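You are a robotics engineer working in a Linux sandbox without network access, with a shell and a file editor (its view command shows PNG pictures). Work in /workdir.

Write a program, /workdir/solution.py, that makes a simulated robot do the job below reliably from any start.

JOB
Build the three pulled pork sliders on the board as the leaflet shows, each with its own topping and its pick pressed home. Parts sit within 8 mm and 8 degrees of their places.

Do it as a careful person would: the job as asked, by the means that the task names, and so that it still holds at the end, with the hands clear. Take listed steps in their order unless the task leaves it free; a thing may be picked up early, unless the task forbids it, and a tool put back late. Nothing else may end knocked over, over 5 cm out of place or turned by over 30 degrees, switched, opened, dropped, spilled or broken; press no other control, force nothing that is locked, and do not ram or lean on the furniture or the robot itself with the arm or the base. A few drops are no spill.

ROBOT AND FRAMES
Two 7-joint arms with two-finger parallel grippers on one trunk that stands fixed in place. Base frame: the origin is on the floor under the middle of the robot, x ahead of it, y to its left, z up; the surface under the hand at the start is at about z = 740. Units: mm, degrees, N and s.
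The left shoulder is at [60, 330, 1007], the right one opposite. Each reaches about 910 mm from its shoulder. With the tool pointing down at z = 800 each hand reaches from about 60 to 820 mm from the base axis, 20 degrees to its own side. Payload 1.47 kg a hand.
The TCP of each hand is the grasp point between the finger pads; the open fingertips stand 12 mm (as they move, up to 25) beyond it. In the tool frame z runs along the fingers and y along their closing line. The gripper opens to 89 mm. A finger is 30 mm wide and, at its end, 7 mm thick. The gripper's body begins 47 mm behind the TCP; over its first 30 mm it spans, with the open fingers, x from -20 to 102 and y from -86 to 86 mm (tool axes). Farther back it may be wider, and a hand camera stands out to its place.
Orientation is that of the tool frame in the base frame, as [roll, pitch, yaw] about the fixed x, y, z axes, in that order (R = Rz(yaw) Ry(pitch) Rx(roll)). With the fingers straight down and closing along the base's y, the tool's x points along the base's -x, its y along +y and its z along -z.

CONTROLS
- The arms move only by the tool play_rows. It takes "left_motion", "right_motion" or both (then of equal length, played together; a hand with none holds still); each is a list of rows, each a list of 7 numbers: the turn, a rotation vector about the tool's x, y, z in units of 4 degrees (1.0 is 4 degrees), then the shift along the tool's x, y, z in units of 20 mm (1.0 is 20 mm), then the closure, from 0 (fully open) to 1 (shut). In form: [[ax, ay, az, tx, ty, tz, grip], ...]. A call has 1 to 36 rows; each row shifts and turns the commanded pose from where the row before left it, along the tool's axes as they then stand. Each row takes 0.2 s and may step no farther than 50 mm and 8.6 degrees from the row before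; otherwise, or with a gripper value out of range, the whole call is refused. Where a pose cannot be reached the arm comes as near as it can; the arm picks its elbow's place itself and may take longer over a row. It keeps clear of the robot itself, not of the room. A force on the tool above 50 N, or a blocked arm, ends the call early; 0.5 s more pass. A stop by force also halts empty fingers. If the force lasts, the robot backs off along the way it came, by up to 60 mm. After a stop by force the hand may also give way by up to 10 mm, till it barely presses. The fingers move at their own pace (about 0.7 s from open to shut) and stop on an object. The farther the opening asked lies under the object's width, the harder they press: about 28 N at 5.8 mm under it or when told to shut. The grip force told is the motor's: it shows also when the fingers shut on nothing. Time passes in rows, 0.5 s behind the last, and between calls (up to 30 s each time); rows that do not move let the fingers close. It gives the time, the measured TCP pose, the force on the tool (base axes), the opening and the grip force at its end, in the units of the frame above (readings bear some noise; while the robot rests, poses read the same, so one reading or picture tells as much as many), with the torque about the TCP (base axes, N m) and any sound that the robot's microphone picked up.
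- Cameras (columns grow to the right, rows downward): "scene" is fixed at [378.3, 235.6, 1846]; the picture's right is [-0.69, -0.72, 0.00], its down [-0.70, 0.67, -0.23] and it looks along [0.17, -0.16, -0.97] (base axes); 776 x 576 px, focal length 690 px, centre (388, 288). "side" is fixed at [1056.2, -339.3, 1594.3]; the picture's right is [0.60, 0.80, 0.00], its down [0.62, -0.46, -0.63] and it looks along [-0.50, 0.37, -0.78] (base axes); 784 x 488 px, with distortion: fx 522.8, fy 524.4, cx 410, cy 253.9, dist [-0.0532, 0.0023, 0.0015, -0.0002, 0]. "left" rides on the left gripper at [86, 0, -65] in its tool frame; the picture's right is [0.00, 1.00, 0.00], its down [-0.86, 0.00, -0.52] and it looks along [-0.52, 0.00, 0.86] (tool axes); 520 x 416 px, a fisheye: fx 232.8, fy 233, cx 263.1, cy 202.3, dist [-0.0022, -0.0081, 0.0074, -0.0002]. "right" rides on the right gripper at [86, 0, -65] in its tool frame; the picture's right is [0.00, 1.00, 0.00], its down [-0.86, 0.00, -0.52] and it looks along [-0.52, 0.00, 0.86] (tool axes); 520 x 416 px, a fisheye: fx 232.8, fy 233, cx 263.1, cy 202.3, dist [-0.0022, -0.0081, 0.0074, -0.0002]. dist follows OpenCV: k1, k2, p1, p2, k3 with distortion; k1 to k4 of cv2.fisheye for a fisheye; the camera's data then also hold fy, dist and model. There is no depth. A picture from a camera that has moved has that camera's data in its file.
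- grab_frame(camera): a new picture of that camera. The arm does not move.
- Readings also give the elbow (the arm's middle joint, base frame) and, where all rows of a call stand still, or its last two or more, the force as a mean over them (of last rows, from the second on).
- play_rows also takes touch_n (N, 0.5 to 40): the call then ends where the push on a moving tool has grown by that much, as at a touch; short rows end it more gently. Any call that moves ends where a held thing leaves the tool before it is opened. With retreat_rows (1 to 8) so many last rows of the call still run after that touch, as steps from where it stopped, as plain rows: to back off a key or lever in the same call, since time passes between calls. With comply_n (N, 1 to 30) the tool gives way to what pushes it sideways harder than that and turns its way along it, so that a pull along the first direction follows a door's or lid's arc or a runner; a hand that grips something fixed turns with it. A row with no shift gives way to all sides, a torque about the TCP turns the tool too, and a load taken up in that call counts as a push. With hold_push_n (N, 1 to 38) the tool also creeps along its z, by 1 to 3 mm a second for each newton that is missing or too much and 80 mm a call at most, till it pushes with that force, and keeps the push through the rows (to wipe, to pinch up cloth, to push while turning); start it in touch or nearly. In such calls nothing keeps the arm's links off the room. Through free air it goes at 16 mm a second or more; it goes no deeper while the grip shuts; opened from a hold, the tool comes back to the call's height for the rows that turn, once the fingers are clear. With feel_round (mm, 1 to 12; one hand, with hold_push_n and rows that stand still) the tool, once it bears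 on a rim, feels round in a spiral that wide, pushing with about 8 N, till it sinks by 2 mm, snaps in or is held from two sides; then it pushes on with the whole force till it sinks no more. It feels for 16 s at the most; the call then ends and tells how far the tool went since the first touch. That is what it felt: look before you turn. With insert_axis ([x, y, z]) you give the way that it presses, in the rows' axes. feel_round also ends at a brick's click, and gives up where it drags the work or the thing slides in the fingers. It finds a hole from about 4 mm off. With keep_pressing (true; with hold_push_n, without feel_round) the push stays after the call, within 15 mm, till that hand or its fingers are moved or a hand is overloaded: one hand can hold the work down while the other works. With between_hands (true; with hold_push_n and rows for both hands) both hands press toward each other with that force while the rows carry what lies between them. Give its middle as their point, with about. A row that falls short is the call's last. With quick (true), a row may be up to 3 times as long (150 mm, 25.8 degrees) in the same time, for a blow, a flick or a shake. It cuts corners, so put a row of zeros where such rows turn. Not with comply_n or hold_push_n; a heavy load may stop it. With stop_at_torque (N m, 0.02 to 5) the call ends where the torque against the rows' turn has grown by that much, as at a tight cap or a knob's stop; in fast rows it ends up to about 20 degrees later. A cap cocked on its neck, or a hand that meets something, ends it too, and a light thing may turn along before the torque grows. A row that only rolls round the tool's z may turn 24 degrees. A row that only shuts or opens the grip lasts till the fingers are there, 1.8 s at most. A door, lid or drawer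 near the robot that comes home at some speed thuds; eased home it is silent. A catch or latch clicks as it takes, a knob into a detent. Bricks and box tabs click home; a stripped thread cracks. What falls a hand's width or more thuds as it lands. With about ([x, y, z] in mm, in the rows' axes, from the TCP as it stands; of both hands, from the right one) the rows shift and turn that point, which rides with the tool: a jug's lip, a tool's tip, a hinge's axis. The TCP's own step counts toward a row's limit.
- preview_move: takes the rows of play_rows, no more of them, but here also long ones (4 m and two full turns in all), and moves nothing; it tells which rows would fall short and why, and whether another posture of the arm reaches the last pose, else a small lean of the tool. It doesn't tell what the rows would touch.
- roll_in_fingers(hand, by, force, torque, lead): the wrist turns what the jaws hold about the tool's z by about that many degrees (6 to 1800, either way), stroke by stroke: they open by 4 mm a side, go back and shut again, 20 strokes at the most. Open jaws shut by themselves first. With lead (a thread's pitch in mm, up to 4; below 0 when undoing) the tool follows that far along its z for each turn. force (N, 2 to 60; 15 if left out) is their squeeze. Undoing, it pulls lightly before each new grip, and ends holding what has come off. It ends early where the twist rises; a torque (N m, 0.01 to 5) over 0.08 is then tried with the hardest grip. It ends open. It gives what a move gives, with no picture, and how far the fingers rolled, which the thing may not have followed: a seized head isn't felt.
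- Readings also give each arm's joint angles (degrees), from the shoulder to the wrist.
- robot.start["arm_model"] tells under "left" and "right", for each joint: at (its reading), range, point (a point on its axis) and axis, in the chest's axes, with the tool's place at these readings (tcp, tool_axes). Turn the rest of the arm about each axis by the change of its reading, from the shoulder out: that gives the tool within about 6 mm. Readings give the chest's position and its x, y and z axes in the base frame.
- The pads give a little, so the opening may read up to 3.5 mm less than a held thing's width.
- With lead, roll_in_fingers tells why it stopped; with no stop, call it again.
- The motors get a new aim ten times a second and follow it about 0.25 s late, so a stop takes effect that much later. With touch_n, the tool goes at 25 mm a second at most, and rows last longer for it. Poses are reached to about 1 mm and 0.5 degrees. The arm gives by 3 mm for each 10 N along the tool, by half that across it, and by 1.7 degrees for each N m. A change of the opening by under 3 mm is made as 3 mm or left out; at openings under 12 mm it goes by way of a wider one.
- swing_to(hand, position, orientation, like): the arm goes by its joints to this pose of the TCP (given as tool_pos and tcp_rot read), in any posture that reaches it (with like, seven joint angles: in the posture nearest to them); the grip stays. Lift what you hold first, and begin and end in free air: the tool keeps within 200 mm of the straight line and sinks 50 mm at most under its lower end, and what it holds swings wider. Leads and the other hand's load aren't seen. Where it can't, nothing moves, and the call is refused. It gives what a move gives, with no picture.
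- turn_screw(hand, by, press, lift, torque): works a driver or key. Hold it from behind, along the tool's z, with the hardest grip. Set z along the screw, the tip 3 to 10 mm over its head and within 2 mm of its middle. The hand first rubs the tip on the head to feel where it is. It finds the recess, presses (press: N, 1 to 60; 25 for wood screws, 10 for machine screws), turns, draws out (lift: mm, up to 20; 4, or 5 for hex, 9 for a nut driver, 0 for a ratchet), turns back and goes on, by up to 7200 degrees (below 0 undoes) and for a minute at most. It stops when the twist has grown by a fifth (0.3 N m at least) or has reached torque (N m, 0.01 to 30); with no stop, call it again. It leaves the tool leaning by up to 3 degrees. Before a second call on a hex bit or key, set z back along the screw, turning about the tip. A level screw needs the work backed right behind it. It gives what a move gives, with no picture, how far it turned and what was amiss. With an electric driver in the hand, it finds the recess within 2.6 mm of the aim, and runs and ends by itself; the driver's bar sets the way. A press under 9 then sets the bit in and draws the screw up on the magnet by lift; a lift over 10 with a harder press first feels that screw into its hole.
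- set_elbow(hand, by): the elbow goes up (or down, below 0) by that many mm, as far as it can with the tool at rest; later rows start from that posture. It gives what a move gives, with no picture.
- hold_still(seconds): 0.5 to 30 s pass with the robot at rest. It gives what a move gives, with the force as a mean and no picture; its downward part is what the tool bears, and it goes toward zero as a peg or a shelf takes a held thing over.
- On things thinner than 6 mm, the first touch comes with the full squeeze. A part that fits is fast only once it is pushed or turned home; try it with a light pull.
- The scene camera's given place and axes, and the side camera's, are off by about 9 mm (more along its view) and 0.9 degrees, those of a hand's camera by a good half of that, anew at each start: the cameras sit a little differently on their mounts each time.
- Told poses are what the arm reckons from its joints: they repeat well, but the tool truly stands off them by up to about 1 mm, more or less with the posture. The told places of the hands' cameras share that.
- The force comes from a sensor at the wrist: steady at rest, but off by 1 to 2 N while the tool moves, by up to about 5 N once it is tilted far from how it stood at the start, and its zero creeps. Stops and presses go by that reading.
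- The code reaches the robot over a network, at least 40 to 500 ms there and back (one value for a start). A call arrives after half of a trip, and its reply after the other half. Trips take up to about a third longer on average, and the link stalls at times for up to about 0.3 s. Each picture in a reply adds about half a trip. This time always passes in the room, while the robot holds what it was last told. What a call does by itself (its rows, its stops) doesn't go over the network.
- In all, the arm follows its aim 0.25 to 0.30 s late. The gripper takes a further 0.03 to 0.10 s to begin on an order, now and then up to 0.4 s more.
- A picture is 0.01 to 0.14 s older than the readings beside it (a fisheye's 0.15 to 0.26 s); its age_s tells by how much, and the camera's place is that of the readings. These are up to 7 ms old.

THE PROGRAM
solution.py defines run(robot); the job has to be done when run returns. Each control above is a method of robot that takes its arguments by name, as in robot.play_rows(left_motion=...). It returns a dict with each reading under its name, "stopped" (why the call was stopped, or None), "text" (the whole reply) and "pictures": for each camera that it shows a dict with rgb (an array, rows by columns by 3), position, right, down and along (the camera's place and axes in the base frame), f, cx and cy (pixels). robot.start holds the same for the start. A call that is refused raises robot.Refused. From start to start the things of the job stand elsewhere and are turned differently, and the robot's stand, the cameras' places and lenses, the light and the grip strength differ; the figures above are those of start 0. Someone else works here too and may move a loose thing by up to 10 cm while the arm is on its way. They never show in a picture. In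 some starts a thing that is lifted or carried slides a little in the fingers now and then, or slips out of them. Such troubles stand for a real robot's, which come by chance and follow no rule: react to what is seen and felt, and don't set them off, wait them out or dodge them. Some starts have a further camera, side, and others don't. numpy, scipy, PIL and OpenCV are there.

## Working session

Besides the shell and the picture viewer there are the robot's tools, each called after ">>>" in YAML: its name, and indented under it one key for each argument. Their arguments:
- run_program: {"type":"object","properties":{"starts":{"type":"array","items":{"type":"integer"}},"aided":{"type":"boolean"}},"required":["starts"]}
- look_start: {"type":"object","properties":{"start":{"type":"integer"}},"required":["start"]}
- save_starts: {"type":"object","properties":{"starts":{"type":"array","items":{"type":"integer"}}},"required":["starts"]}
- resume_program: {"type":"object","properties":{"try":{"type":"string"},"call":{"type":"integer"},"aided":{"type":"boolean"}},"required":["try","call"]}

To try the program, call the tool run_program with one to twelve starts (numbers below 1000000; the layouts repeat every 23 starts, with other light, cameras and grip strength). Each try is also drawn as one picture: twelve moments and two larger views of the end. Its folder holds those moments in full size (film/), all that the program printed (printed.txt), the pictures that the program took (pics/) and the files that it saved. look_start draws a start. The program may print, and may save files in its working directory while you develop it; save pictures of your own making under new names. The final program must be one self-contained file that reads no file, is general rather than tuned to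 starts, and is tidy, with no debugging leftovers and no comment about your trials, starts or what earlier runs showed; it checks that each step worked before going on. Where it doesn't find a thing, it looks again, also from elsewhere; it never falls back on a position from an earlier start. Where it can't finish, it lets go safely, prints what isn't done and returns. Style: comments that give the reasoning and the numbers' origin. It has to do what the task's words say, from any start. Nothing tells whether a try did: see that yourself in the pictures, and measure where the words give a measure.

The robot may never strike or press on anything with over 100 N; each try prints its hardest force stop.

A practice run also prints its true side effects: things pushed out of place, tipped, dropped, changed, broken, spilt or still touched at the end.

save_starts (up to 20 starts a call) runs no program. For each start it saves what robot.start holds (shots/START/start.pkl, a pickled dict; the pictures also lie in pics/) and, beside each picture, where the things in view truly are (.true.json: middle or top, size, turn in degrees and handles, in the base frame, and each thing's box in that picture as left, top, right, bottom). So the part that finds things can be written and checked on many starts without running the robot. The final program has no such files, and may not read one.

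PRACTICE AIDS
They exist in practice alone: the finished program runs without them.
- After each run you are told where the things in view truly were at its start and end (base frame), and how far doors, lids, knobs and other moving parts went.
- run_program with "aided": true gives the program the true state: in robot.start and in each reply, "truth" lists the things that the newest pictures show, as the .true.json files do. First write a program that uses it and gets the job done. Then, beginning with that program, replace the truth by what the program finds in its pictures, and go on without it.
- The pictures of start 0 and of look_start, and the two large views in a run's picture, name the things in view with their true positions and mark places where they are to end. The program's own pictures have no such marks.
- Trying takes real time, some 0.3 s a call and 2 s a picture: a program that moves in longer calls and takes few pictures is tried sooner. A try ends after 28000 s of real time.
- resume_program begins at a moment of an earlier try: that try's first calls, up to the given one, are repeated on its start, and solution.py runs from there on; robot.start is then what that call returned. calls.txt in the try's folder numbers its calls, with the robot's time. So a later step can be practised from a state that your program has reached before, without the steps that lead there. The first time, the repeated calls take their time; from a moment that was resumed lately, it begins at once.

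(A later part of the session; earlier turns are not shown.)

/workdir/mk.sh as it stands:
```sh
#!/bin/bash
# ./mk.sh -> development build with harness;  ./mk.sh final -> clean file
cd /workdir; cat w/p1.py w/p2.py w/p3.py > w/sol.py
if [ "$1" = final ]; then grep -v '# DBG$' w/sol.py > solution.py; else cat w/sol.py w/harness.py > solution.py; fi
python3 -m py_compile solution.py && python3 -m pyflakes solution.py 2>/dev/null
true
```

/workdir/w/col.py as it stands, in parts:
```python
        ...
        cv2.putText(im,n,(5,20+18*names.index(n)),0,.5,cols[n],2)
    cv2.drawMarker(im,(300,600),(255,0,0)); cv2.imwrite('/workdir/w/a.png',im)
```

>>> run_program:
  starts: [300,301,302,303,304,305,306,307,308,309,310,311]

```text
start 300: the program ran to its end; ended at 489 s after 325 calls; force stops 0; side effects: none; picture: runs/062_start300/film.png
truly, at the start (base frame, mm): slider board middle [443.0, 39.0, 749.0], turned 40.0 degrees; bun bottom middle [552.0, 430.0, 752.0], turned -73.0 degrees; pulled pork portion middle [692.0, -129.0, 753.0], turned -74.0 degrees; coleslaw portion middle [526.0, -270.0, 749.0], turned -90.0 degrees; bun top middle [642.0, 457.0, 757.0], turned -73.0 degrees; bun bottom middle [577.0, 348.0, 752.0], turned -73.0 degrees; pulled pork portion middle [715.0, -210.0, 753.0], turned -74.0 degrees; pickle slice middle [526.0, -348.0, 749.0], turned -90.0 degrees; bun top middle [667.0, 376.0, 757.0], turned -73.0 degrees; bun bottom middle [602.0, 267.0, 752.0], turned -73.0 degrees; pulled pork portion middle [739.0, -292.0, 753.0], turned -74.0 degrees; onion slice middle [526.0, -192.0, 749.0], turned -90.0 degrees; bun top middle [692.0, 294.0, 757.0], turned -73.0 degrees; yellow pick middle [693.0, 78.0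, 777.0], turned -61.0 degrees; green pick middle [714.0, 38.0, 777.0], turned -61.0 degrees; purple pick middle [671.0, 117.0, 777.0], turned -61.0 degrees
truly, at the end (base frame, mm): slider board middle [443.0, 39.0, 749.0], turned 40.0 degrees; bun bottom middle [374.0, -17.0, 766.0], turned -57.0 degrees; pulled pork portion middle [512.0, 97.0, 783.0], turned -48.0 degrees; coleslaw portion middle [511.0, 97.0, 797.0], turned -53.0 degrees; bun top middle [377.0, -19.0, 815.0], turned 151.0 degrees; bun bottom middle [442.0, 39.0, 766.0], turned -113.0 degrees; pulled pork portion middle [442.0, 38.0, 783.0], turned -40.0 degrees; pickle slice middle [446.0, 40.0, 796.0], turned -43.0 degrees; bun top middle [444.0, 38.0, 814.0], turned -116.0 degrees; bun bottom middle [510.0, 97.0, 766.0], turned -93.0 degrees; pulled pork portion middle [375.0, -19.0, 783.0], turned -33.0 degrees; onion slice middle [375.0, -16.0, 797.0], turned -61.0 degrees; bun top middle [512.0, 96.0, 815.0], turned -22.0 degrees; yellow pick middle [512.0, 96.0, 838.0], turned -68.0 degrees; green pick middle [444.0, 38.0, 837.0], turned -78.0 degrees; purple pick middle [377.0, -19.0, 838.0], turned -90.0 degrees
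The three sliders are built.

start 301: the program ran to its end; ended at 525 s after 324 calls; force stops 0; side effects: none; picture: runs/062_start301/film.png
truly, at the start (base frame, mm): slider board middle [661.0, 105.0, 749.0], turned -84.0 degrees; bun bottom middle [587.0, 508.0, 752.0], turned -89.0 degrees; pulled pork portion middle [713.0, -123.0, 753.0], turned -97.0 degrees; coleslaw portion middle [540.0, -238.0, 749.0], turned -96.0 degrees; bun top middle [681.0, 510.0, 757.0], turned -89.0 degrees; bun bottom middle [589.0, 423.0, 752.0], turned -89.0 degrees; pulled pork portion middle [704.0, -208.0, 753.0], turned -97.0 degrees; pickle slice middle [532.0, -316.0, 749.0], turned -96.0 degrees; bun top middle [683.0, 426.0, 757.0], turned -89.0 degrees; bun bottom middle [592.0, 338.0, 752.0], turned -89.0 degrees; pulled pork portion middle [694.0, -292.0, 753.0], turned -97.0 degrees; onion slice middle [549.0, -161.0, 749.0], turned -96.0 degrees; bun top middle [686.0, 341.0, 757.0], turned -89.0 degrees; yellow pick middle [770.0, 100.0, 777.0], turned -90.0 degrees; green pick middle [770.0, 55.0, 777.0], turned -90.0 degrees; purple pick middle [770.0, 145.0, 777.0], turned -90.0 degrees
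truly, at the end (base frame, mm): slider board middle [662.0, 105.0, 749.0], turned -84.0 degrees; bun bottom middle [651.0, 191.0, 766.0], turned -120.0 degrees; pulled pork portion middle [669.0, 17.0, 783.0], turned -84.0 degrees; coleslaw portion middle [650.0, 192.0, 797.0], turned -60.0 degrees; bun top middle [654.0, 192.0, 815.0], turned -116.0 degrees; bun bottom middle [660.0, 103.0, 766.0], turned -120.0 degrees; pulled pork portion middle [661.0, 104.0, 783.0], turned -66.0 degrees; pickle slice middle [661.0, 107.0, 796.0], turned -2.0 degrees; bun top middle [662.0, 103.0, 814.0], turned -122.0 degrees; bun bottom middle [669.0, 16.0, 766.0], turned -110.0 degrees; pulled pork portion middle [651.0, 194.0, 783.0], turned -59.0 degrees; onion slice middle [671.0, 16.0, 797.0], turned -86.0 degrees; bun top middle [673.0, 15.0, 815.0], turned -117.0 degrees; yellow pick middle [654.0, 192.0, 838.0], turned -71.0 degrees; green pick middle [662.0, 103.0, 837.0], turned -104.0 degrees; purple pick middle [673.0, 15.0, 838.0], turned -103.0 degrees
The three sliders are built.

start 302: the program ran to its end; ended at 585 s after 336 calls; force stops 0; side effects: none; picture: runs/062_start302/film.png
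truly, at the start (base frame, mm): slider board middle [521.0, -33.0, 749.0], turned -31.0 degrees; bun bottom middle [590.0, 417.0, 752.0], turned -105.0 degrees; pulled pork portion middle [736.0, -242.0, 753.0], turned -91.0 degrees; coleslaw portion middle [591.0, -305.0, 749.0], turned -95.0 degrees; bun top middle [680.0, 393.0, 757.0], turned -105.0 degrees; bun bottom middle [568.0, 335.0, 752.0], turned -105.0 degrees; pulled pork portion middle [735.0, -327.0, 753.0], turned -91.0 degrees; pickle slice middle [585.0, -382.0, 749.0], turned -95.0 degrees; bun top middle [658.0, 311.0, 757.0], turned -105.0 degrees; bun bottom middle [545.0, 253.0, 752.0], turned -105.0 degrees; pulled pork portion middle [734.0, -412.0, 753.0], turned -91.0 degrees; onion slice middle [597.0, -227.0, 749.0], turned -95.0 degrees; bun top middle [636.0, 229.0, 757.0], turned -105.0 degrees; yellow pick middle [778.0, 17.0, 777.0], turned -87.0 degrees; green pick middle [781.0, -28.0, 777.0], turned -87.0 degrees; purple pick middle [776.0, 62.0, 777.0], turned -87.0 degrees
truly, at the end (base frame, mm): slider board middle [521.0, -33.0, 749.0], turned -31.0 degrees; bun bottom middle [444.0, 13.0, 766.0], turned -154.0 degrees; pulled pork portion middle [596.0, -78.0, 783.0], turned -74.0 degrees; coleslaw portion middle [443.0, 11.0, 797.0], turned -116.0 degrees; bun top middle [447.0, 11.0, 815.0], turned -150.0 degrees; bun bottom middle [519.0, -30.0, 766.0], turned -139.0 degrees; pulled pork portion middle [520.0, -35.0, 783.0], turned -58.0 degrees; pickle slice middle [522.0, -33.0, 796.0], turned -56.0 degrees; bun top middle [521.0, -33.0, 814.0], turned -140.0 degrees; bun bottom middle [599.0, -79.0, 766.0], turned -134.0 degrees; pulled pork portion middle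 [442.0, 13.0, 783.0], turned -41.0 degrees; onion slice middle [596.0, -79.0, 797.0], turned -80.0 degrees; bun top middle [600.0, -77.0, 815.0], turned -143.0 degrees; yellow pick middle [447.0, 11.0, 838.0], turned -103.0 degrees; green pick middle [521.0, -33.0, 837.0], turned -77.0 degrees; purple pick middle [600.0, -77.0, 838.0], turned -104.0 degrees
The three sliders are built.

start 303: the program ran to its end; ended at 511 s after 325 calls; force stops 0; side effects: none; picture: runs/062_start303/film.png
truly, at the start (base frame, mm): slider board middle [615.0, 73.0, 749.0], turned -169.0 degrees; bun bottom middle [552.0, 430.0, 752.0], turned -92.0 degrees; pulled pork portion middle [711.0, -147.0, 753.0], turned -75.0 degrees; coleslaw portion middle [527.0, -235.0, 749.0], turned -72.0 degrees; bun top middle [646.0, 426.0, 757.0], turned -92.0 degrees; bun bottom middle [549.0, 345.0, 752.0], turned -92.0 degrees; pulled pork portion middle [733.0, -229.0, 753.0], turned -75.0 degrees; pickle slice middle [551.0, -309.0, 749.0], turned -72.0 degrees; bun top middle [643.0, 342.0, 757.0], turned -92.0 degrees; bun bottom middle [546.0, 260.0, 752.0], turned -92.0 degrees; pulled pork portion middle [755.0, -311.0, 753.0], turned -75.0 degrees; onion slice middle [503.0, -160.0, 749.0], turned -72.0 degrees; bun top middle [640.0, 257.0, 757.0], turned -92.0 degrees; yellow pick middle [803.0, 5.0, 777.0], turned -90.0 degrees; green pick middle [802.0, -40.0, 777.0], turned -90.0 degrees; purple pick middle [803.0, 50.0, 777.0], turned -90.0 degrees
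truly, at the end (base frame, mm): slider board middle [615.0, 73.0, 749.0], turned -169.0 degrees; bun bottom middle [527.0, 55.0, 766.0], turned -133.0 degrees; pulled pork portion middle [701.0, 89.0, 783.0], turned -57.0 degrees; coleslaw portion middle [701.0, 91.0, 797.0], turned -50.0 degrees; bun top middle [528.0, 56.0, 815.0], turned -132.0 degrees; bun bottom middle [615.0, 73.0, 766.0], turned -119.0 degrees; pulled pork portion middle [616.0, 71.0, 783.0], turned -46.0 degrees; pickle slice middle [616.0, 72.0, 796.0], turned -40.0 degrees; bun top middle [618.0, 74.0, 814.0], turned -118.0 degrees; bun bottom middle [704.0, 92.0, 766.0], turned -104.0 degrees; pulled pork portion middle [526.0, 55.0, 783.0], turned -37.0 degrees; onion slice middle [527.0, 55.0, 797.0], turned -54.0 degrees; bun top middle [704.0, 91.0, 815.0], turned -104.0 degrees; yellow pick middle [704.0, 91.0, 838.0], turned -71.0 degrees; green pick middle [618.0, 74.0, 837.0], turned -76.0 degrees; purple pick middle [528.0, 56.0, 838.0], turned -71.0 degrees
The three sliders are built.

start 304: the program ran to its end; ended at 536 s after 323 calls; force stops 0; side effects: none; picture: runs/062_start304/film.png
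truly, at the start (base frame, mm): slider board middle [584.0, -6.0, 749.0], turned -54.0 degrees; bun bottom middle [588.0, 429.0, 752.0], turned -105.0 degrees; pulled pork portion middle [733.0, -227.0, 753.0], turned -95.0 degrees; coleslaw portion middle [579.0, -354.0, 749.0], turned -92.0 degrees; bun top middle [679.0, 406.0, 757.0], turned -105.0 degrees; bun bottom middle [566.0, 347.0, 752.0], turned -105.0 degrees; pulled pork portion middle [727.0, -312.0, 753.0], turned -95.0 degrees; pickle slice middle [576.0, -432.0, 749.0], turned -92.0 degrees; bun top middle [657.0, 323.0, 757.0], turned -105.0 degrees; bun bottom middle [545.0, 265.0, 752.0], turned -105.0 degrees; pulled pork portion middle [720.0, -397.0, 753.0], turned -95.0 degrees; onion slice middle [583.0, -276.0, 749.0], turned -92.0 degrees; bun top middle [636.0, 241.0, 757.0], turned -105.0 degrees; yellow pick middle [781.0, -36.0, 777.0], turned -90.0 degrees; green pick middle [781.0, -81.0, 777.0], turned -90.0 degrees; purple pick middle [781.0, 9.0, 777.0], turned -90.0 degrees
truly, at the end (base frame, mm): slider board middle [584.0, -6.0, 749.0], turned -54.0 degrees; bun bottom middle [531.0, 65.0, 766.0], turned -146.0 degrees; pulled pork portion middle [634.0, -77.0, 783.0], turned -79.0 degrees; coleslaw portion middle [531.0, 65.0, 797.0], turned -50.0 degrees; bun top middle [533.0, 67.0, 815.0], turned -141.0 degrees; bun bottom middle [584.0, -5.0, 766.0], turned -139.0 degrees; pulled pork portion middle [583.0, -7.0, 783.0], turned -65.0 degrees; pickle slice middle [584.0, -5.0, 797.0], turned -49.0 degrees; bun top middle [584.0, -6.0, 815.0], turned -135.0 degrees; bun bottom middle [636.0, -78.0, 766.0], turned -134.0 degrees; pulled pork portion middle [531.0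, 65.0, 783.0], turned -49.0 degrees; onion slice middle [636.0, -77.0, 797.0], turned -74.0 degrees; bun top middle [638.0, -77.0, 815.0], turned -131.0 degrees; yellow pick middle [533.0, 67.0, 838.0], turned -72.0 degrees; green pick middle [584.0, -6.0, 837.0], turned -77.0 degrees; purple pick middle [638.0, -77.0, 838.0], turned -100.0 degrees
The three sliders are built.

start 305: the program ran to its end; ended at 536 s after 353 calls; force stops 0; side effects: none; picture: runs/062_start305/film.png
truly, at the start (base frame, mm): slider board middle [572.0, -55.0, 749.0], turned 151.0 degrees; bun bottom middle [582.0, 380.0, 752.0], turned -110.0 degrees; pulled pork portion middle [678.0, -319.0, 753.0], turned -92.0 degrees; coleslaw portion middle [481.0, -361.0, 749.0], turned -104.0 degrees; bun top middle [670.0, 349.0, 757.0], turned -110.0 degrees; bun bottom middle [553.0, 300.0, 752.0], turned -110.0 degrees; pulled pork portion middle [675.0, -404.0, 753.0], turned -92.0 degrees; pickle slice middle [462.0, -437.0, 749.0], turned -104.0 degrees; bun top middle [642.0, 269.0, 757.0], turned -110.0 degrees; bun bottom middle [525.0, 220.0, 752.0], turned -110.0 degrees; pulled pork portion middle [673.0, -489.0, 753.0], turned -92.0 degrees; onion slice middle [500.0, -286.0, 749.0], turned -104.0 degrees; bun top middle [613.0, 189.0, 757.0], turned -110.0 degrees; yellow pick middle [768.0, -33.0, 777.0], turned -90.0 degrees; green pick middle [768.0, -78.0, 777.0], turned -90.0 degrees; purple pick middle [768.0, 12.0, 777.0], turned -90.0 degrees
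truly, at the end (base frame, mm): slider board middle [572.0, -55.0, 749.0], turned 151.0 degrees; bun bottom middle [495.0, -13.0, 766.0], turned -155.0 degrees; pulled pork portion middle [647.0, -99.0, 783.0], turned -71.0 degrees; coleslaw portion middle [495.0, -15.0, 797.0], turned -139.0 degrees; bun top middle [496.0, -14.0, 815.0], turned -150.0 degrees; bun bottom middle [570.0, -57.0, 766.0], turned -142.0 degrees; pulled pork portion middle [571.0, -58.0, 783.0], turned -56.0 degrees; pickle slice middle [573.0, -55.0, 797.0], turned 14.0 degrees; bun top middle [573.0, -55.0, 815.0], turned -140.0 degrees; bun bottom middle [649.0, -97.0, 766.0], turned -102.0 degrees; pulled pork portion middle [493.0, -16.0, 783.0], turned -41.0 degrees; onion slice middle [650.0, -96.0, 797.0], turned -134.0 degrees; bun top middle [651.0, -100.0, 815.0], turned -132.0 degrees; yellow pick middle [496.0, -14.0, 838.0], turned -76.0 degrees; green pick middle [574.0, -55.0, 837.0], turned -81.0 degrees; purple pick middle [651.0, -100.0, 838.0], turned -101.0 degrees
Setback: the bun bottom slipped out of the fingers.
The three sliders are built.

start 306: the program ran to its end; ended at 538 s after 328 calls; force stops 0; side effects: none; picture: runs/062_start306/film.png
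truly, at the start (base frame, mm): slider board middle [537.0, 4.0, 749.0], turned -133.0 degrees; bun bottom middle [560.0, 425.0, 752.0], turned -69.0 degrees; pulled pork portion middle [700.0, -249.0, 753.0], turned -85.0 degrees; coleslaw portion middle [546.0, -307.0, 749.0], turned -92.0 degrees; bun top middle [648.0, 459.0, 757.0], turned -69.0 degrees; bun bottom middle [591.0, 345.0, 752.0], turned -69.0 degrees; pulled pork portion middle [707.0, -334.0, 753.0], turned -85.0 degrees; pickle slice middle [544.0, -385.0, 749.0], turned -92.0 degrees; bun top middle [679.0, 379.0, 757.0], turned -69.0 degrees; bun bottom middle [622.0, 266.0, 752.0], turned -69.0 degrees; pulled pork portion middle [713.0, -419.0, 753.0], turned -85.0 degrees; onion slice middle [549.0, -229.0, 749.0], turned -92.0 degrees; bun top middle [709.0, 300.0, 757.0], turned -69.0 degrees; yellow pick middle [743.0, 73.0, 777.0], turned -96.0 degrees; green pick middle [738.0, 28.0, 777.0], turned -96.0 degrees; purple pick middle [748.0, 118.0, 777.0], turned -96.0 degrees
truly, at the end (base frame, mm): slider board middle [537.0, 4.0, 749.0], turned -133.0 degrees; bun bottom middle [474.0, -61.0, 766.0], turned -107.0 degrees; pulled pork portion middle [596.0, 68.0, 783.0], turned -56.0 degrees; coleslaw portion middle [598.0, 68.0, 797.0], turned -58.0 degrees; bun top middle [475.0, -63.0, 815.0], turned -123.0 degrees; bun bottom middle [536.0, 5.0, 766.0], turned -90.0 degrees; pulled pork portion middle [535.0, 3.0, 783.0], turned -50.0 degrees; pickle slice middle [537.0, 3.0, 796.0], turned -51.0 degrees; bun top middle [537.0, 1.0, 815.0], turned -110.0 degrees; bun bottom middle [596.0, 67.0, 766.0], turned -89.0 degrees; pulled pork portion middle [475.0, -61.0, 783.0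], turned -46.0 degrees; onion slice middle [477.0, -61.0, 797.0], turned -71.0 degrees; bun top middle [599.0, 67.0, 815.0], turned -92.0 degrees; yellow pick middle [599.0, 67.0, 838.0], turned -102.0 degrees; green pick middle [537.0, 1.0, 837.0], turned -107.0 degrees; purple pick middle [475.0, -63.0, 838.0], turned -122.0 degrees
The three sliders are built.

start 307: the program ran to its end; ended at 583 s after 364 calls; force stops 0; side effects: none; picture: runs/062_start307/film.png
truly, at the start (base frame, mm): slider board middle [505.0, 75.0, 749.0], turned 31.0 degrees; bun bottom middle [540.0, 455.0, 752.0], turned -74.0 degrees; pulled pork portion middle [662.0, -144.0, 753.0], turned -81.0 degrees; coleslaw portion middle [447.0, -207.0, 749.0], turned -61.0 degrees; bun top middle [631.0, 481.0, 757.0], turned -74.0 degrees; bun bottom middle [564.0, 374.0, 752.0], turned -74.0 degrees; pulled pork portion middle [674.0, -228.0, 753.0], turned -81.0 degrees; pickle slice middle [486.0, -275.0, 749.0], turned -61.0 degrees; bun top middle [654.0, 399.0, 757.0], turned -74.0 degrees; bun bottom middle [587.0, 292.0, 752.0], turned -74.0 degrees; pulled pork portion middle [687.0, -312.0, 753.0], turned -81.0 degrees; onion slice middle [409.0, -140.0, 749.0], turned -61.0 degrees; bun top middle [677.0, 318.0, 757.0], turned -74.0 degrees; yellow pick middle [733.0, 9.0, 777.0], turned -124.0 degrees; green pick middle [708.0, -28.0, 777.0], turned -124.0 degrees; purple pick middle [758.0, 47.0, 777.0], turned -124.0 degrees
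truly, at the end (base frame, mm): slider board middle [505.0, 75.0, 749.0], turned 31.0 degrees; bun bottom middle [427.0, 29.0, 766.0], turned -128.0 degrees; pulled pork portion middle [582.0, 121.0, 783.0], turned -59.0 degrees; coleslaw portion middle [582.0, 121.0, 797.0], turned -67.0 degrees; bun top middle [427.0, 27.0, 815.0], turned -127.0 degrees; bun bottom middle [502.0, 74.0, 766.0], turned -110.0 degrees; pulled pork portion middle [505.0, 74.0, 783.0], turned -49.0 degrees; pickle slice middle [506.0, 75.0, 796.0], turned -26.0 degrees; bun top middle [507.0, 74.0, 814.0], turned -110.0 degrees; bun bottom middle [580.0, 119.0, 766.0], turned -84.0 degrees; pulled pork portion middle [429.0, 29.0, 783.0], turned -38.0 degrees; onion slice middle [429.0, 29.0, 797.0], turned -45.0 degrees; bun top middle [583.0, 122.0, 815.0], turned -98.0 degrees; yellow pick middle [583.0, 122.0, 838.0], turned -109.0 degrees; green pick middle [507.0, 74.0, 837.0], turned -106.0 degrees; purple pick middle [427.0, 27.0, 838.0], turned -141.0 degrees
Setback: the coleslaw did not get to its place.
The three sliders are built.

start 308: the program ran to its end; ended at 1901 s after 1220 calls; force stops 0; side effects: none; picture: runs/062_start308/film.png
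truly, at the start (base frame, mm): slider board middle [656.0, 12.0, 749.0], turned -93.0 degrees; bun bottom middle [589.0, 447.0, 752.0], turned -106.0 degrees; pulled pork portion middle [757.0, -260.0, 753.0], turned -101.0 degrees; coleslaw portion middle [542.0, -308.0, 749.0], turned -87.0 degrees; bun top middle [680.0, 422.0, 757.0], turned -106.0 degrees; bun bottom middle [566.0, 365.0, 752.0], turned -106.0 degrees; pulled pork portion middle [741.0, -343.0, 753.0], turned -101.0 degrees; pickle slice middle [546.0, -385.0, 749.0], turned -87.0 degrees; bun top middle [657.0, 340.0, 757.0], turned -106.0 degrees; bun bottom middle [544.0, 283.0, 752.0], turned -106.0 degrees; pulled pork portion middle [725.0, -427.0, 753.0], turned -101.0 degrees; onion slice middle [537.0, -230.0, 749.0], turned -87.0 degrees; bun top middle [634.0, 258.0, 757.0], turned -106.0 degrees; yellow pick middle [798.0, -113.0, 777.0], turned -76.0 degrees; green pick middle [808.0, -157.0, 777.0], turned -76.0 degrees; purple pick middle [787.0, -70.0, 777.0], turned -76.0 degrees
truly, at the end (base frame, mm): slider board middle [656.0, 12.0, 749.0], turned -93.0 degrees; bun bottom middle [651.0, -76.0, 766.0], turned -151.0 degrees; pulled pork portion middle [662.0, 99.0, 783.0], turned -70.0 degrees; coleslaw portion middle [661.0, 99.0, 797.0], turned -54.0 degrees; bun top middle [650.0, -78.0, 815.0], turned -149.0 degrees; bun bottom middle [727.0, -9.0, 759.0], turned -132.0 degrees; pulled pork portion middle [758.0, -11.0, 761.0], turned -65.0 degrees; pickle slice middle [686.0, 3.0, 773.0], turned -59.0 degrees; bun top middle [615.0, 11.0, 779.0], turned -69.0 degrees; bun bottom middle [660.0, 101.0, 766.0], turned -121.0 degrees; pulled pork portion middle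 [650.0, -78.0, 783.0], turned -70.0 degrees; onion slice middle [651.0, -77.0, 797.0], turned -75.0 degrees; bun top middle [661.0, 101.0, 815.0], turned -121.0 degrees; yellow pick middle [661.0, 101.0, 838.0], turned -58.0 degrees; green pick middle [597.0, 12.0, 763.0], turned -131.0 degrees; purple pick middle [787.0, -69.0, 777.0], turned -76.0 degrees
Setback: the pickle slipped out of the fingers.
Setback: the green pick did not snap home.
Setback: no green pick is found.
Setback: no green pick is found.
Setback: no green pick is found.
Setback: no green pick is found.
Setback: no green pick is found.
Setback: no green pick is found.
Stopped: no green pick is found. Not done: the green pick of slider 2, the purple pick of slider 3.

start 309: the program ran to its end; ended at 513 s after 329 calls; force stops 0; side effects: none; picture: runs/062_start309/film.png
truly, at the start (base frame, mm): slider board middle [558.0, 47.0, 749.0], turned 56.0 degrees; bun bottom middle [501.0, 457.0, 752.0], turned -88.0 degrees; pulled pork portion middle [702.0, -194.0, 753.0], turned -85.0 degrees; coleslaw portion middle [520.0, -286.0, 749.0], turned -72.0 degrees; bun top middle [595.0, 460.0, 757.0], turned -88.0 degrees; bun bottom middle [503.0, 372.0, 752.0], turned -88.0 degrees; pulled pork portion middle [710.0, -279.0, 753.0], turned -85.0 degrees; pickle slice middle [544.0, -360.0, 749.0], turned -72.0 degrees; bun top middle [597.0, 375.0, 757.0], turned -88.0 degrees; bun bottom middle [506.0, 287.0, 752.0], turned -88.0 degrees; pulled pork portion middle [718.0, -363.0, 753.0], turned -85.0 degrees; onion slice middle [496.0, -212.0, 749.0], turned -72.0 degrees; bun top middle [600.0, 290.0, 757.0], turned -88.0 degrees; yellow pick middle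 [783.0, -20.0, 777.0], turned -89.0 degrees; green pick middle [783.0, -65.0, 777.0], turned -89.0 degrees; purple pick middle [782.0, 25.0, 777.0], turned -89.0 degrees
truly, at the end (base frame, mm): slider board middle [558.0, 47.0, 749.0], turned 56.0 degrees; bun bottom middle [507.0, -24.0, 766.0], turned -142.0 degrees; pulled pork portion middle [608.0, 120.0, 783.0], turned -59.0 degrees; coleslaw portion middle [608.0, 119.0, 797.0], turned -39.0 degrees; bun top middle [510.0, -28.0, 815.0], turned -139.0 degrees; bun bottom middle [558.0, 47.0, 766.0], turned -124.0 degrees; pulled pork portion middle [558.0, 47.0, 783.0], turned -52.0 degrees; pickle slice middle [558.0, 48.0, 796.0], turned -31.0 degrees; bun top middle [561.0, 48.0, 814.0], turned -124.0 degrees; bun bottom middle [607.0, 121.0, 766.0], turned -104.0 degrees; pulled pork portion middle [508.0, -25.0, 783.0], turned -46.0 degrees; onion slice middle [509.0, -27.0, 797.0], turned -53.0 degrees; bun top middle [609.0, 120.0, 815.0], turned -104.0 degrees; yellow pick middle [609.0, 120.0, 838.0], turned -58.0 degrees; green pick middle [561.0, 48.0, 836.0], turned -72.0 degrees; purple pick middle [510.0, -28.0, 838.0], turned -104.0 degrees
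The three sliders are built.

start 310: the program ran to its end; ended at 546 s after 378 calls; force stops 0; side effects: none; picture: runs/062_start310/film.png
truly, at the start (base frame, mm): slider board middle [542.0, 42.0, 749.0], turned -150.0 degrees; bun bottom middle [620.0, 510.0, 752.0], turned -109.0 degrees; pulled pork portion middle [701.0, -173.0, 753.0], turned -86.0 degrees; coleslaw portion middle [511.0, -265.0, 749.0], turned -84.0 degrees; bun top middle [709.0, 479.0, 757.0], turned -109.0 degrees; bun bottom middle [592.0, 430.0, 752.0], turned -109.0 degrees; pulled pork portion middle [706.0, -258.0, 753.0], turned -86.0 degrees; pickle slice middle [520.0, -343.0, 749.0], turned -84.0 degrees; bun top middle [681.0, 399.0, 757.0], turned -109.0 degrees; bun bottom middle [564.0, 350.0, 752.0], turned -109.0 degrees; pulled pork portion middle [712.0, -343.0, 753.0], turned -86.0 degrees; onion slice middle [502.0, -187.0, 749.0], turned -84.0 degrees; bun top middle [653.0, 319.0, 757.0], turned -109.0 degrees; yellow pick middle [739.0, 91.0, 777.0], turned -85.0 degrees; green pick middle [743.0, 46.0, 777.0], turned -85.0 degrees; purple pick middle [735.0, 136.0, 777.0], turned -85.0 degrees
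truly, at the end (base frame, mm): slider board middle [542.0, 42.0, 749.0], turned -150.0 degrees; bun bottom middle [466.0, -2.0, 766.0], turned -166.0 degrees; pulled pork portion middle [618.0, 86.0, 783.0], turned -67.0 degrees; coleslaw portion middle [618.0, 87.0, 797.0], turned -55.0 degrees; bun top middle [466.0, -3.0, 815.0], turned -162.0 degrees; bun bottom middle [538.0, 43.0, 766.0], turned -150.0 degrees; pulled pork portion middle [542.0, 43.0, 783.0], turned -53.0 degrees; pickle slice middle [541.0, 45.0, 797.0], turned -44.0 degrees; bun top middle [543.0, 40.0, 815.0], turned -147.0 degrees; bun bottom middle [618.0, 87.0, 766.0], turned -147.0 degrees; pulled pork portion middle [465.0, -2.0, 783.0], turned -46.0 degrees; onion slice middle [466.0, -2.0, 797.0], turned -62.0 degrees; bun top middle [620.0, 85.0, 815.0], turned -131.0 degrees; yellow pick middle [620.0, 85.0, 838.0], turned -74.0 degrees; green pick middle [543.0, 40.0, 838.0], turned -93.0 degrees; purple pick middle [466.0, -3.0, 838.0], turned -108.0 degrees
Setback: the pulled pork slipped out of the fingers.
The three sliders are built.

start 311: the program ran to its end; ended at 583 s after 326 calls; force stops 0; side effects: none; picture: runs/062_start311/film.png
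truly, at the start (base frame, mm): slider board middle [559.0, 111.0, 749.0], turned -156.0 degrees; bun bottom middle [548.0, 463.0, 752.0], turned -68.0 degrees; pulled pork portion middle [667.0, -151.0, 753.0], turned -83.0 degrees; coleslaw portion middle [453.0, -193.0, 749.0], turned -85.0 degrees; bun top middle [635.0, 499.0, 757.0], turned -68.0 degrees; bun bottom middle [580.0, 385.0, 752.0], turned -68.0 degrees; pulled pork portion middle [678.0, -235.0, 753.0], turned -83.0 degrees; pickle slice middle [459.0, -271.0, 749.0], turned -85.0 degrees; bun top middle [667.0, 420.0, 757.0], turned -68.0 degrees; bun bottom middle [612.0, 306.0, 752.0], turned -68.0 degrees; pulled pork portion middle [689.0, -319.0, 753.0], turned -83.0 degrees; onion slice middle [447.0, -116.0, 749.0], turned -85.0 degrees; bun top middle [699.0, 341.0, 757.0], turned -68.0 degrees; yellow pick middle [768.0, 14.0, 777.0], turned -98.0 degrees; green pick middle [761.0, -30.0, 777.0], turned -98.0 degrees; purple pick middle [774.0, 59.0, 777.0], turned -98.0 degrees
truly, at the end (base frame, mm): slider board middle [559.0, 111.0, 749.0], turned -156.0 degrees; bun bottom middle [476.0, 74.0, 766.0], turned -114.0 degrees; pulled pork portion middle [640.0, 147.0, 783.0], turned -60.0 degrees; coleslaw portion middle [639.0, 148.0, 797.0], turned -65.0 degrees; bun top middle [477.0, 75.0, 815.0], turned -87.0 degrees; bun bottom middle [557.0, 111.0, 766.0], turned -83.0 degrees; pulled pork portion middle [560.0, 110.0, 783.0], turned -50.0 degrees; pickle slice middle [558.0, 111.0, 796.0], turned -53.0 degrees; bun top middle [560.0, 112.0, 815.0], turned -101.0 degrees; bun bottom middle [639.0, 148.0, 766.0], turned -83.0 degrees; pulled pork portion middle [478.0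, 76.0, 783.0], turned -38.0 degrees; onion slice middle [478.0, 77.0, 797.0], turned -70.0 degrees; bun top middle [640.0, 147.0, 815.0], turned -87.0 degrees; yellow pick middle [640.0, 147.0, 838.0], turned -93.0 degrees; green pick middle [560.0, 112.0, 837.0], turned -80.0 degrees; purple pick middle [477.0, 75.0, 838.0], turned -110.0 degrees
The three sliders are built.
```

View /workdir/runs/062_start308/film.png

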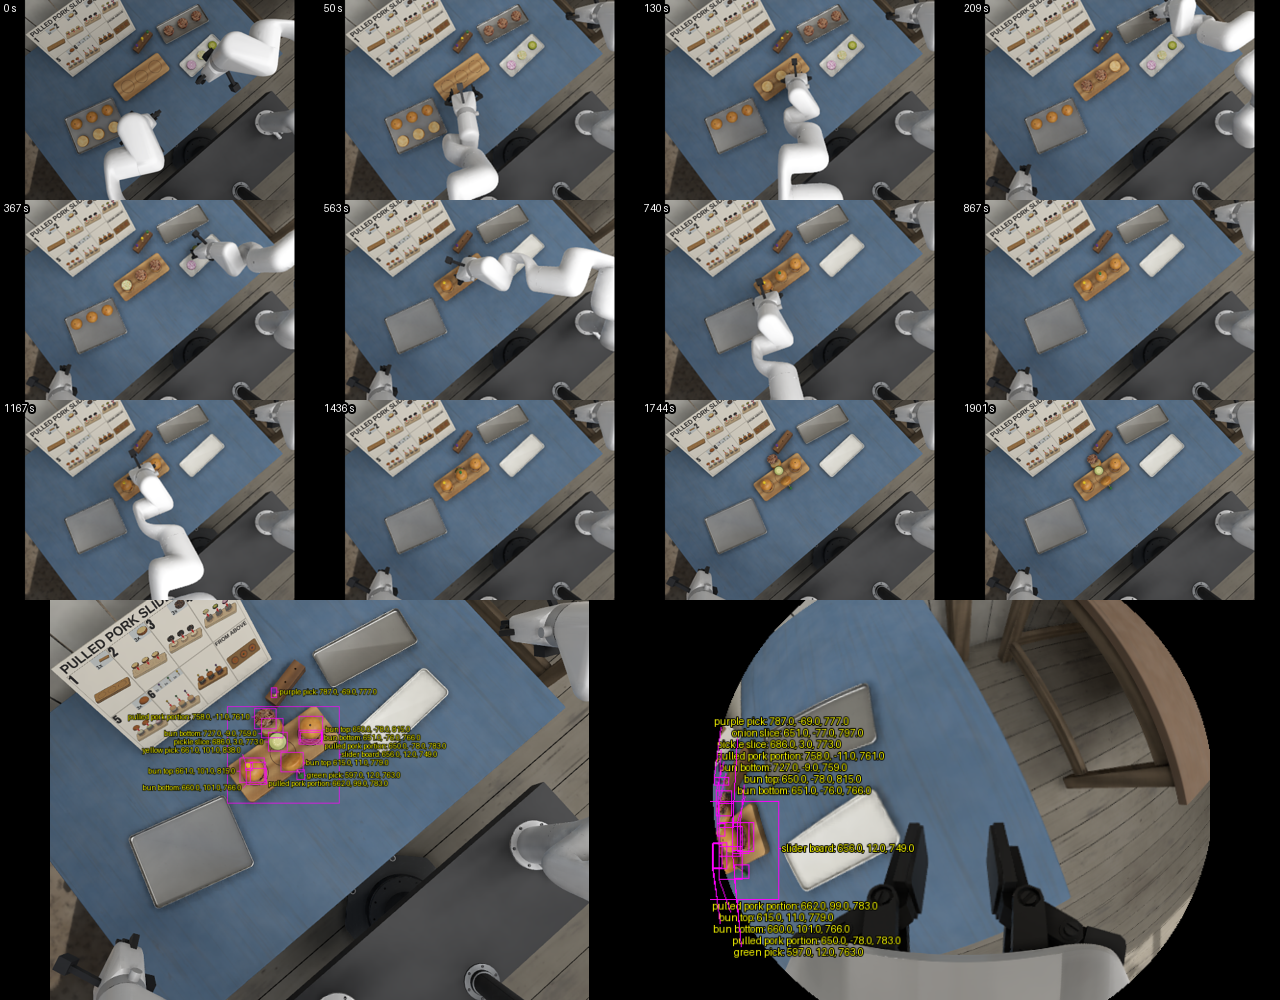

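```bash
cd /workdir && ls runs/062_start308 runs/062_start308/pics | head -30; ls runs/062_start308/pics | wc -l; sed -n 325,365p runs/062_start308/calls.txt | cut -c1-200; cat w/res.py
```

```text
runs/062_start308:
calls.txt
film
film.png
pics
printed.txt
solution.py

runs/062_start308/pics:
000_left.json
000_left.png
000_right.json
000_right.png
000_scene.json
000_scene.png
000_side.json
000_side.png
006_scene.json
006_scene.png
009_right.json
009_right.png
011_right.json
011_right.png
013_right.json
013_right.png
016_right.json
016_right.png
018_right.json
018_right.png
021_right.json
792
325 530.2 s play_rows
326 531.5 s play_rows
327 531.7 s grab_frame
328 534.5 s play_rows
329 534.8 s grab_frame
330 536.8 s play_rows
331 538.1 s play_rows
332 538.3 s grab_frame
333 541.2 s play_rows
334 542.6 s play_rows
335 544.5 s play_rows
336 548.1 s play_rows
337 548.3 s grab_frame
338 549.8 s play_rows
339 551.0 s play_rows
340 555.3 s play_rows
341 557.5 s play_rows
342 558.8 s play_rows
343 560.2 s play_rows
344 561.5 s play_rows
345 562.8 s play_rows
346 564.0 s play_rows
347 568.5 s play_rows
348 569.7 s play_rows
349 573.9 s play_rows
350 574.1 s grab_frame
351 576.1 s play_rows
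352 577.4 s play_rows
353 577.7 s grab_frame
354 579.1 s play_rows
355 580.5 s play_rows
356 580.7 s grab_frame
357 583.1 s play_rows
358 584.4 s play_rows
359 584.6 s grab_frame
360 586.1 s play_rows
361 587.4 s play_rows
362 587.6 s grab_frame
363 589.6 s play_rows
364 591.0 s play_rows
365 591.2 s grab_frame
# usage: res.py RUN CALL [extra.py]  -> solution.py that resumes with the job's state
import sys,pickle,base64,subprocess,numpy as np,os
run,call=sys.argv[1],int(sys.argv[2]); subprocess.run(['/workdir/mk.sh'])
D=pickle.load(open(f'/workdir/runs/{run}/data.pkl','rb')); past=[d for d in D if d['n']<=call]
S=pickle.load(open(f"/workdir/shots/{run.split('start')[1]}/start.pkl",'rb'))
known={}
st=dict(board=past[-1]['board'].tolist(),stacks=past[-1]['stacks'],mounts=[[d['mount'] for d in D if d['cam']==c and d['mount'] is not None][-1].tolist() for c in ('left','right')],model=S['arm_model'],chest=S['chest position'],call=call)
open('/workdir/solution.py','a').write(f'''
import base64 as _64
_st = _pickle.loads(_64.b64decode({base64.b64encode(pickle.dumps(st))!r}))
def _extra(self): pass
def _prepare(self):
    self.robot.start = dict(self.robot.start, arm_model=_st['model']); self.robot.start['chest position'] = _st['chest']; _spy[0].n = _st['call']
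    self.board = np.array(_st['board']); self.stacks = [[next(p for p in PARTS if p.name == n) for n in s] for s in _st['stacks']]
    for h, m in zip(self.hands, _st['mounts']):
        h.mount = np.array(m); h.asked_gap = h.gap - (1.5 if h.holds() else 0); h.parked = h.position[2] > 970
    self.note(View(self.robot.grab_frame(camera="scene")["pictures"]["scene"]), PARTS, WORK_AREA)
    _extra(self)
Job.prepare = _prepare
'''+(open(sys.argv[3]).read() if len(sys.argv)>3 else ''))
```

```bash
cd /workdir && sed -n 366,420p runs/062_start308/calls.txt | awk '{printf "%s:%s:%s ", $1,$2,substr($4,1,4)}'; echo; cat > w/pics.py <<'EOF'
# usage: pics.py RUN_startN n1 n2 ... -> w/a.png (crops of the program's pictures by call number)
import sys,glob,cv2,numpy as np
ims=[]
for n in sys.argv[2:]:
    f=glob.glob(f'/workdir/runs/{sys.argv[1]}/pics/{int(n):03d}_*.png')[0]
    im=cv2.imread(f)
    im=im[60:360,110:410] if im.shape[1]==520 else cv2.resize(im,(300,300))
    im=cv2.resize(im,(400,400),interpolation=cv2.INTER_CUBIC); cv2.putText(im,f.split('/')[-1],(5,18),0,0.6,(0,0,255),2); ims.append(im)
while len(ims)%3: ims.append(ims[0]*0)
cv2.imwrite('/workdir/w/a.png',np.vstack([np.hstack(ims[i:i+3]) for i in range(0,len(ims),3)]))
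EOF
ls runs/062_start308/pics/*.png | xargs -n1 basename | tr '\n' ' ' | grep -o '3[0-9][0-9]_[a-z]*\|4[0-2][0-9]_[a-z]*' | tr '\n' ' '; python3 w/pics.py 062_start308 329 332 337 350 353 356
```

```text
366:592.7:play 367:597.1:play 368:597.4:grab 369:602.5:play 370:602.7:grab 371:604.7:play 372:604.9:grab 373:607.2:play 374:608.5:play 375:608.7:grab 376:610.2:play 377:611.7:play 378:612.0:grab 379:614.3:play 380:615.6:play 381:615.8:grab 382:617.3:play 383:619.3:play 384:619.6:grab 385:622.2:play 386:622.4:grab 387:624.3:play 388:624.5:grab 389:626.6:play 390:627.9:play 391:628.2:grab 392:629.6:play 393:631.0:play 394:631.2:grab 395:633.9:play 396:635.2:play 397:635.5:grab 398:637.7:play 399:638.8:play 400:643.1:play 401:645.5:play 402:645.7:grab 403:649.0:play 404:652.5:play 405:652.8:grab 406:654.8:play 407:658.0:swin 408:659.3:play 409:659.5:grab 410:661.8:play 411:663.2:play 412:663.5:grab 413:665.0:play 414:666.5:play 415:666.8:grab 416:669.0:play 417:670.4:play 418:670.6:grab 419:672.1:play 420:675.0:play 
305_left 308_left 311_left 315_left 322_left 325_left 328_left 332_left 340_left 344_right 347_right 353_right 370_right 373_right 376_right 381_right 395_left 398_left 401_left 404_left 407_left 410_left 414_scene 416_left 418_left 421_left 424_left 427_left Traceback (most recent call last):
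  File "/workdir/w/pics.py", line 5, in <module>
    f=glob.glob(f'/workdir/runs/{sys.argv[1]}/pics/{int(n):03d}_*.png')[0]
      ~~~~~~~~~~~~~~~~~~~~~~~~~~~~~~~~~~~~~~~~~~~~~~~~~~~~~~~~~~~~~~~~~^^^
IndexError: list index out of range
```

View /workdir/w/a.png

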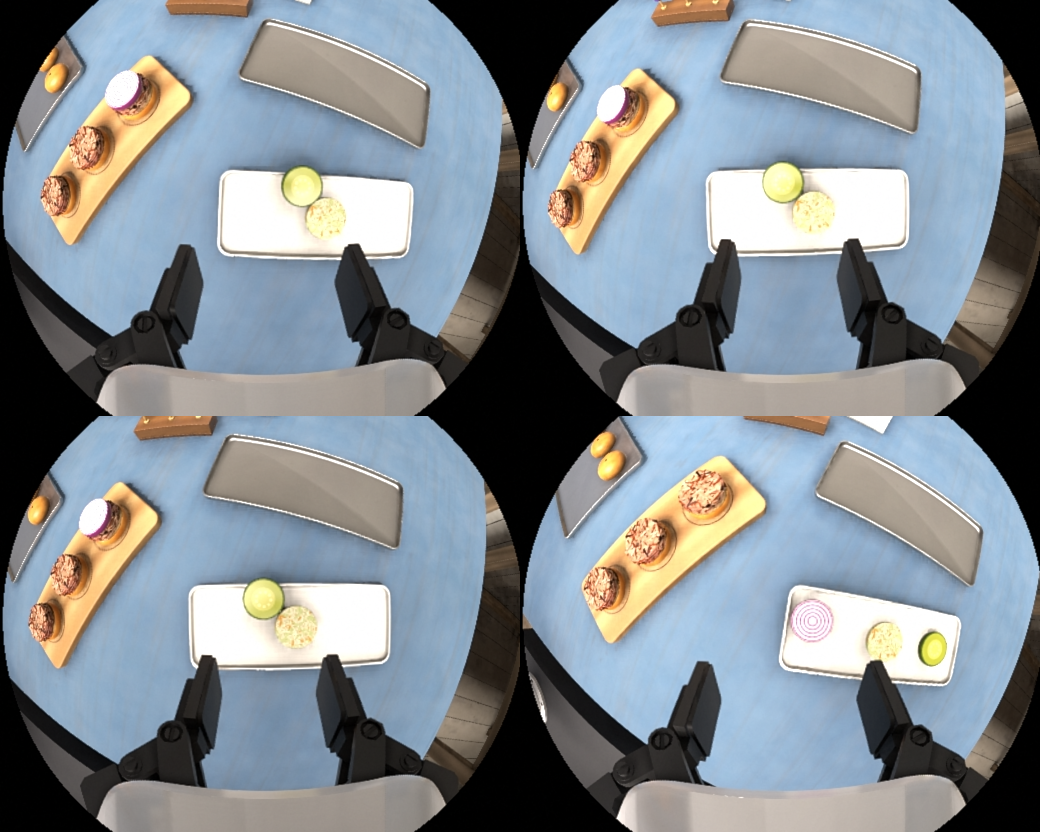

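```bash
cd /workdir && python3 w/pics.py 062_start308 344 347 353 370 373 376 381 395 398; sed -n 300,324p runs/062_start308/calls.txt | awk '{printf "%s:%s:%s ", $1,$2,substr($4,1,4)}'; cat runs/062_start308/pics/353_right.json | head -c 600
```

```text
300:488.1:play 301:492.0:play 302:492.2:grab 303:494.3:play 304:495.6:play 305:495.9:grab 306:498.6:play 307:499.9:play 308:501.8:play 309:505.5:play 310:505.8:grab 311:507.3:play 312:508.4:play 313:512.5:play 314:514.7:play 315:516.0:play 316:517.4:play 317:518.7:play 318:520.1:play 319:521.4:play 320:522.9:play 321:524.2:play 322:525.6:play 323:527.8:play 324:529.0:play {"position": [663.7, 101.7, 1007.3], "right": [0.5784, -0.8158, 0.0038], "down": [-0.8157, -0.5783, 0.02], "along": [-0.0141, -0.0146, -0.9998], "f": 232.8, "cx": 263.1, "cy": 202.3, "fy": 233.0, "dist": [-0.0022, -0.0081, 0.0074, -0.0002], "model": "fisheye", "age_s": 0.172}
```

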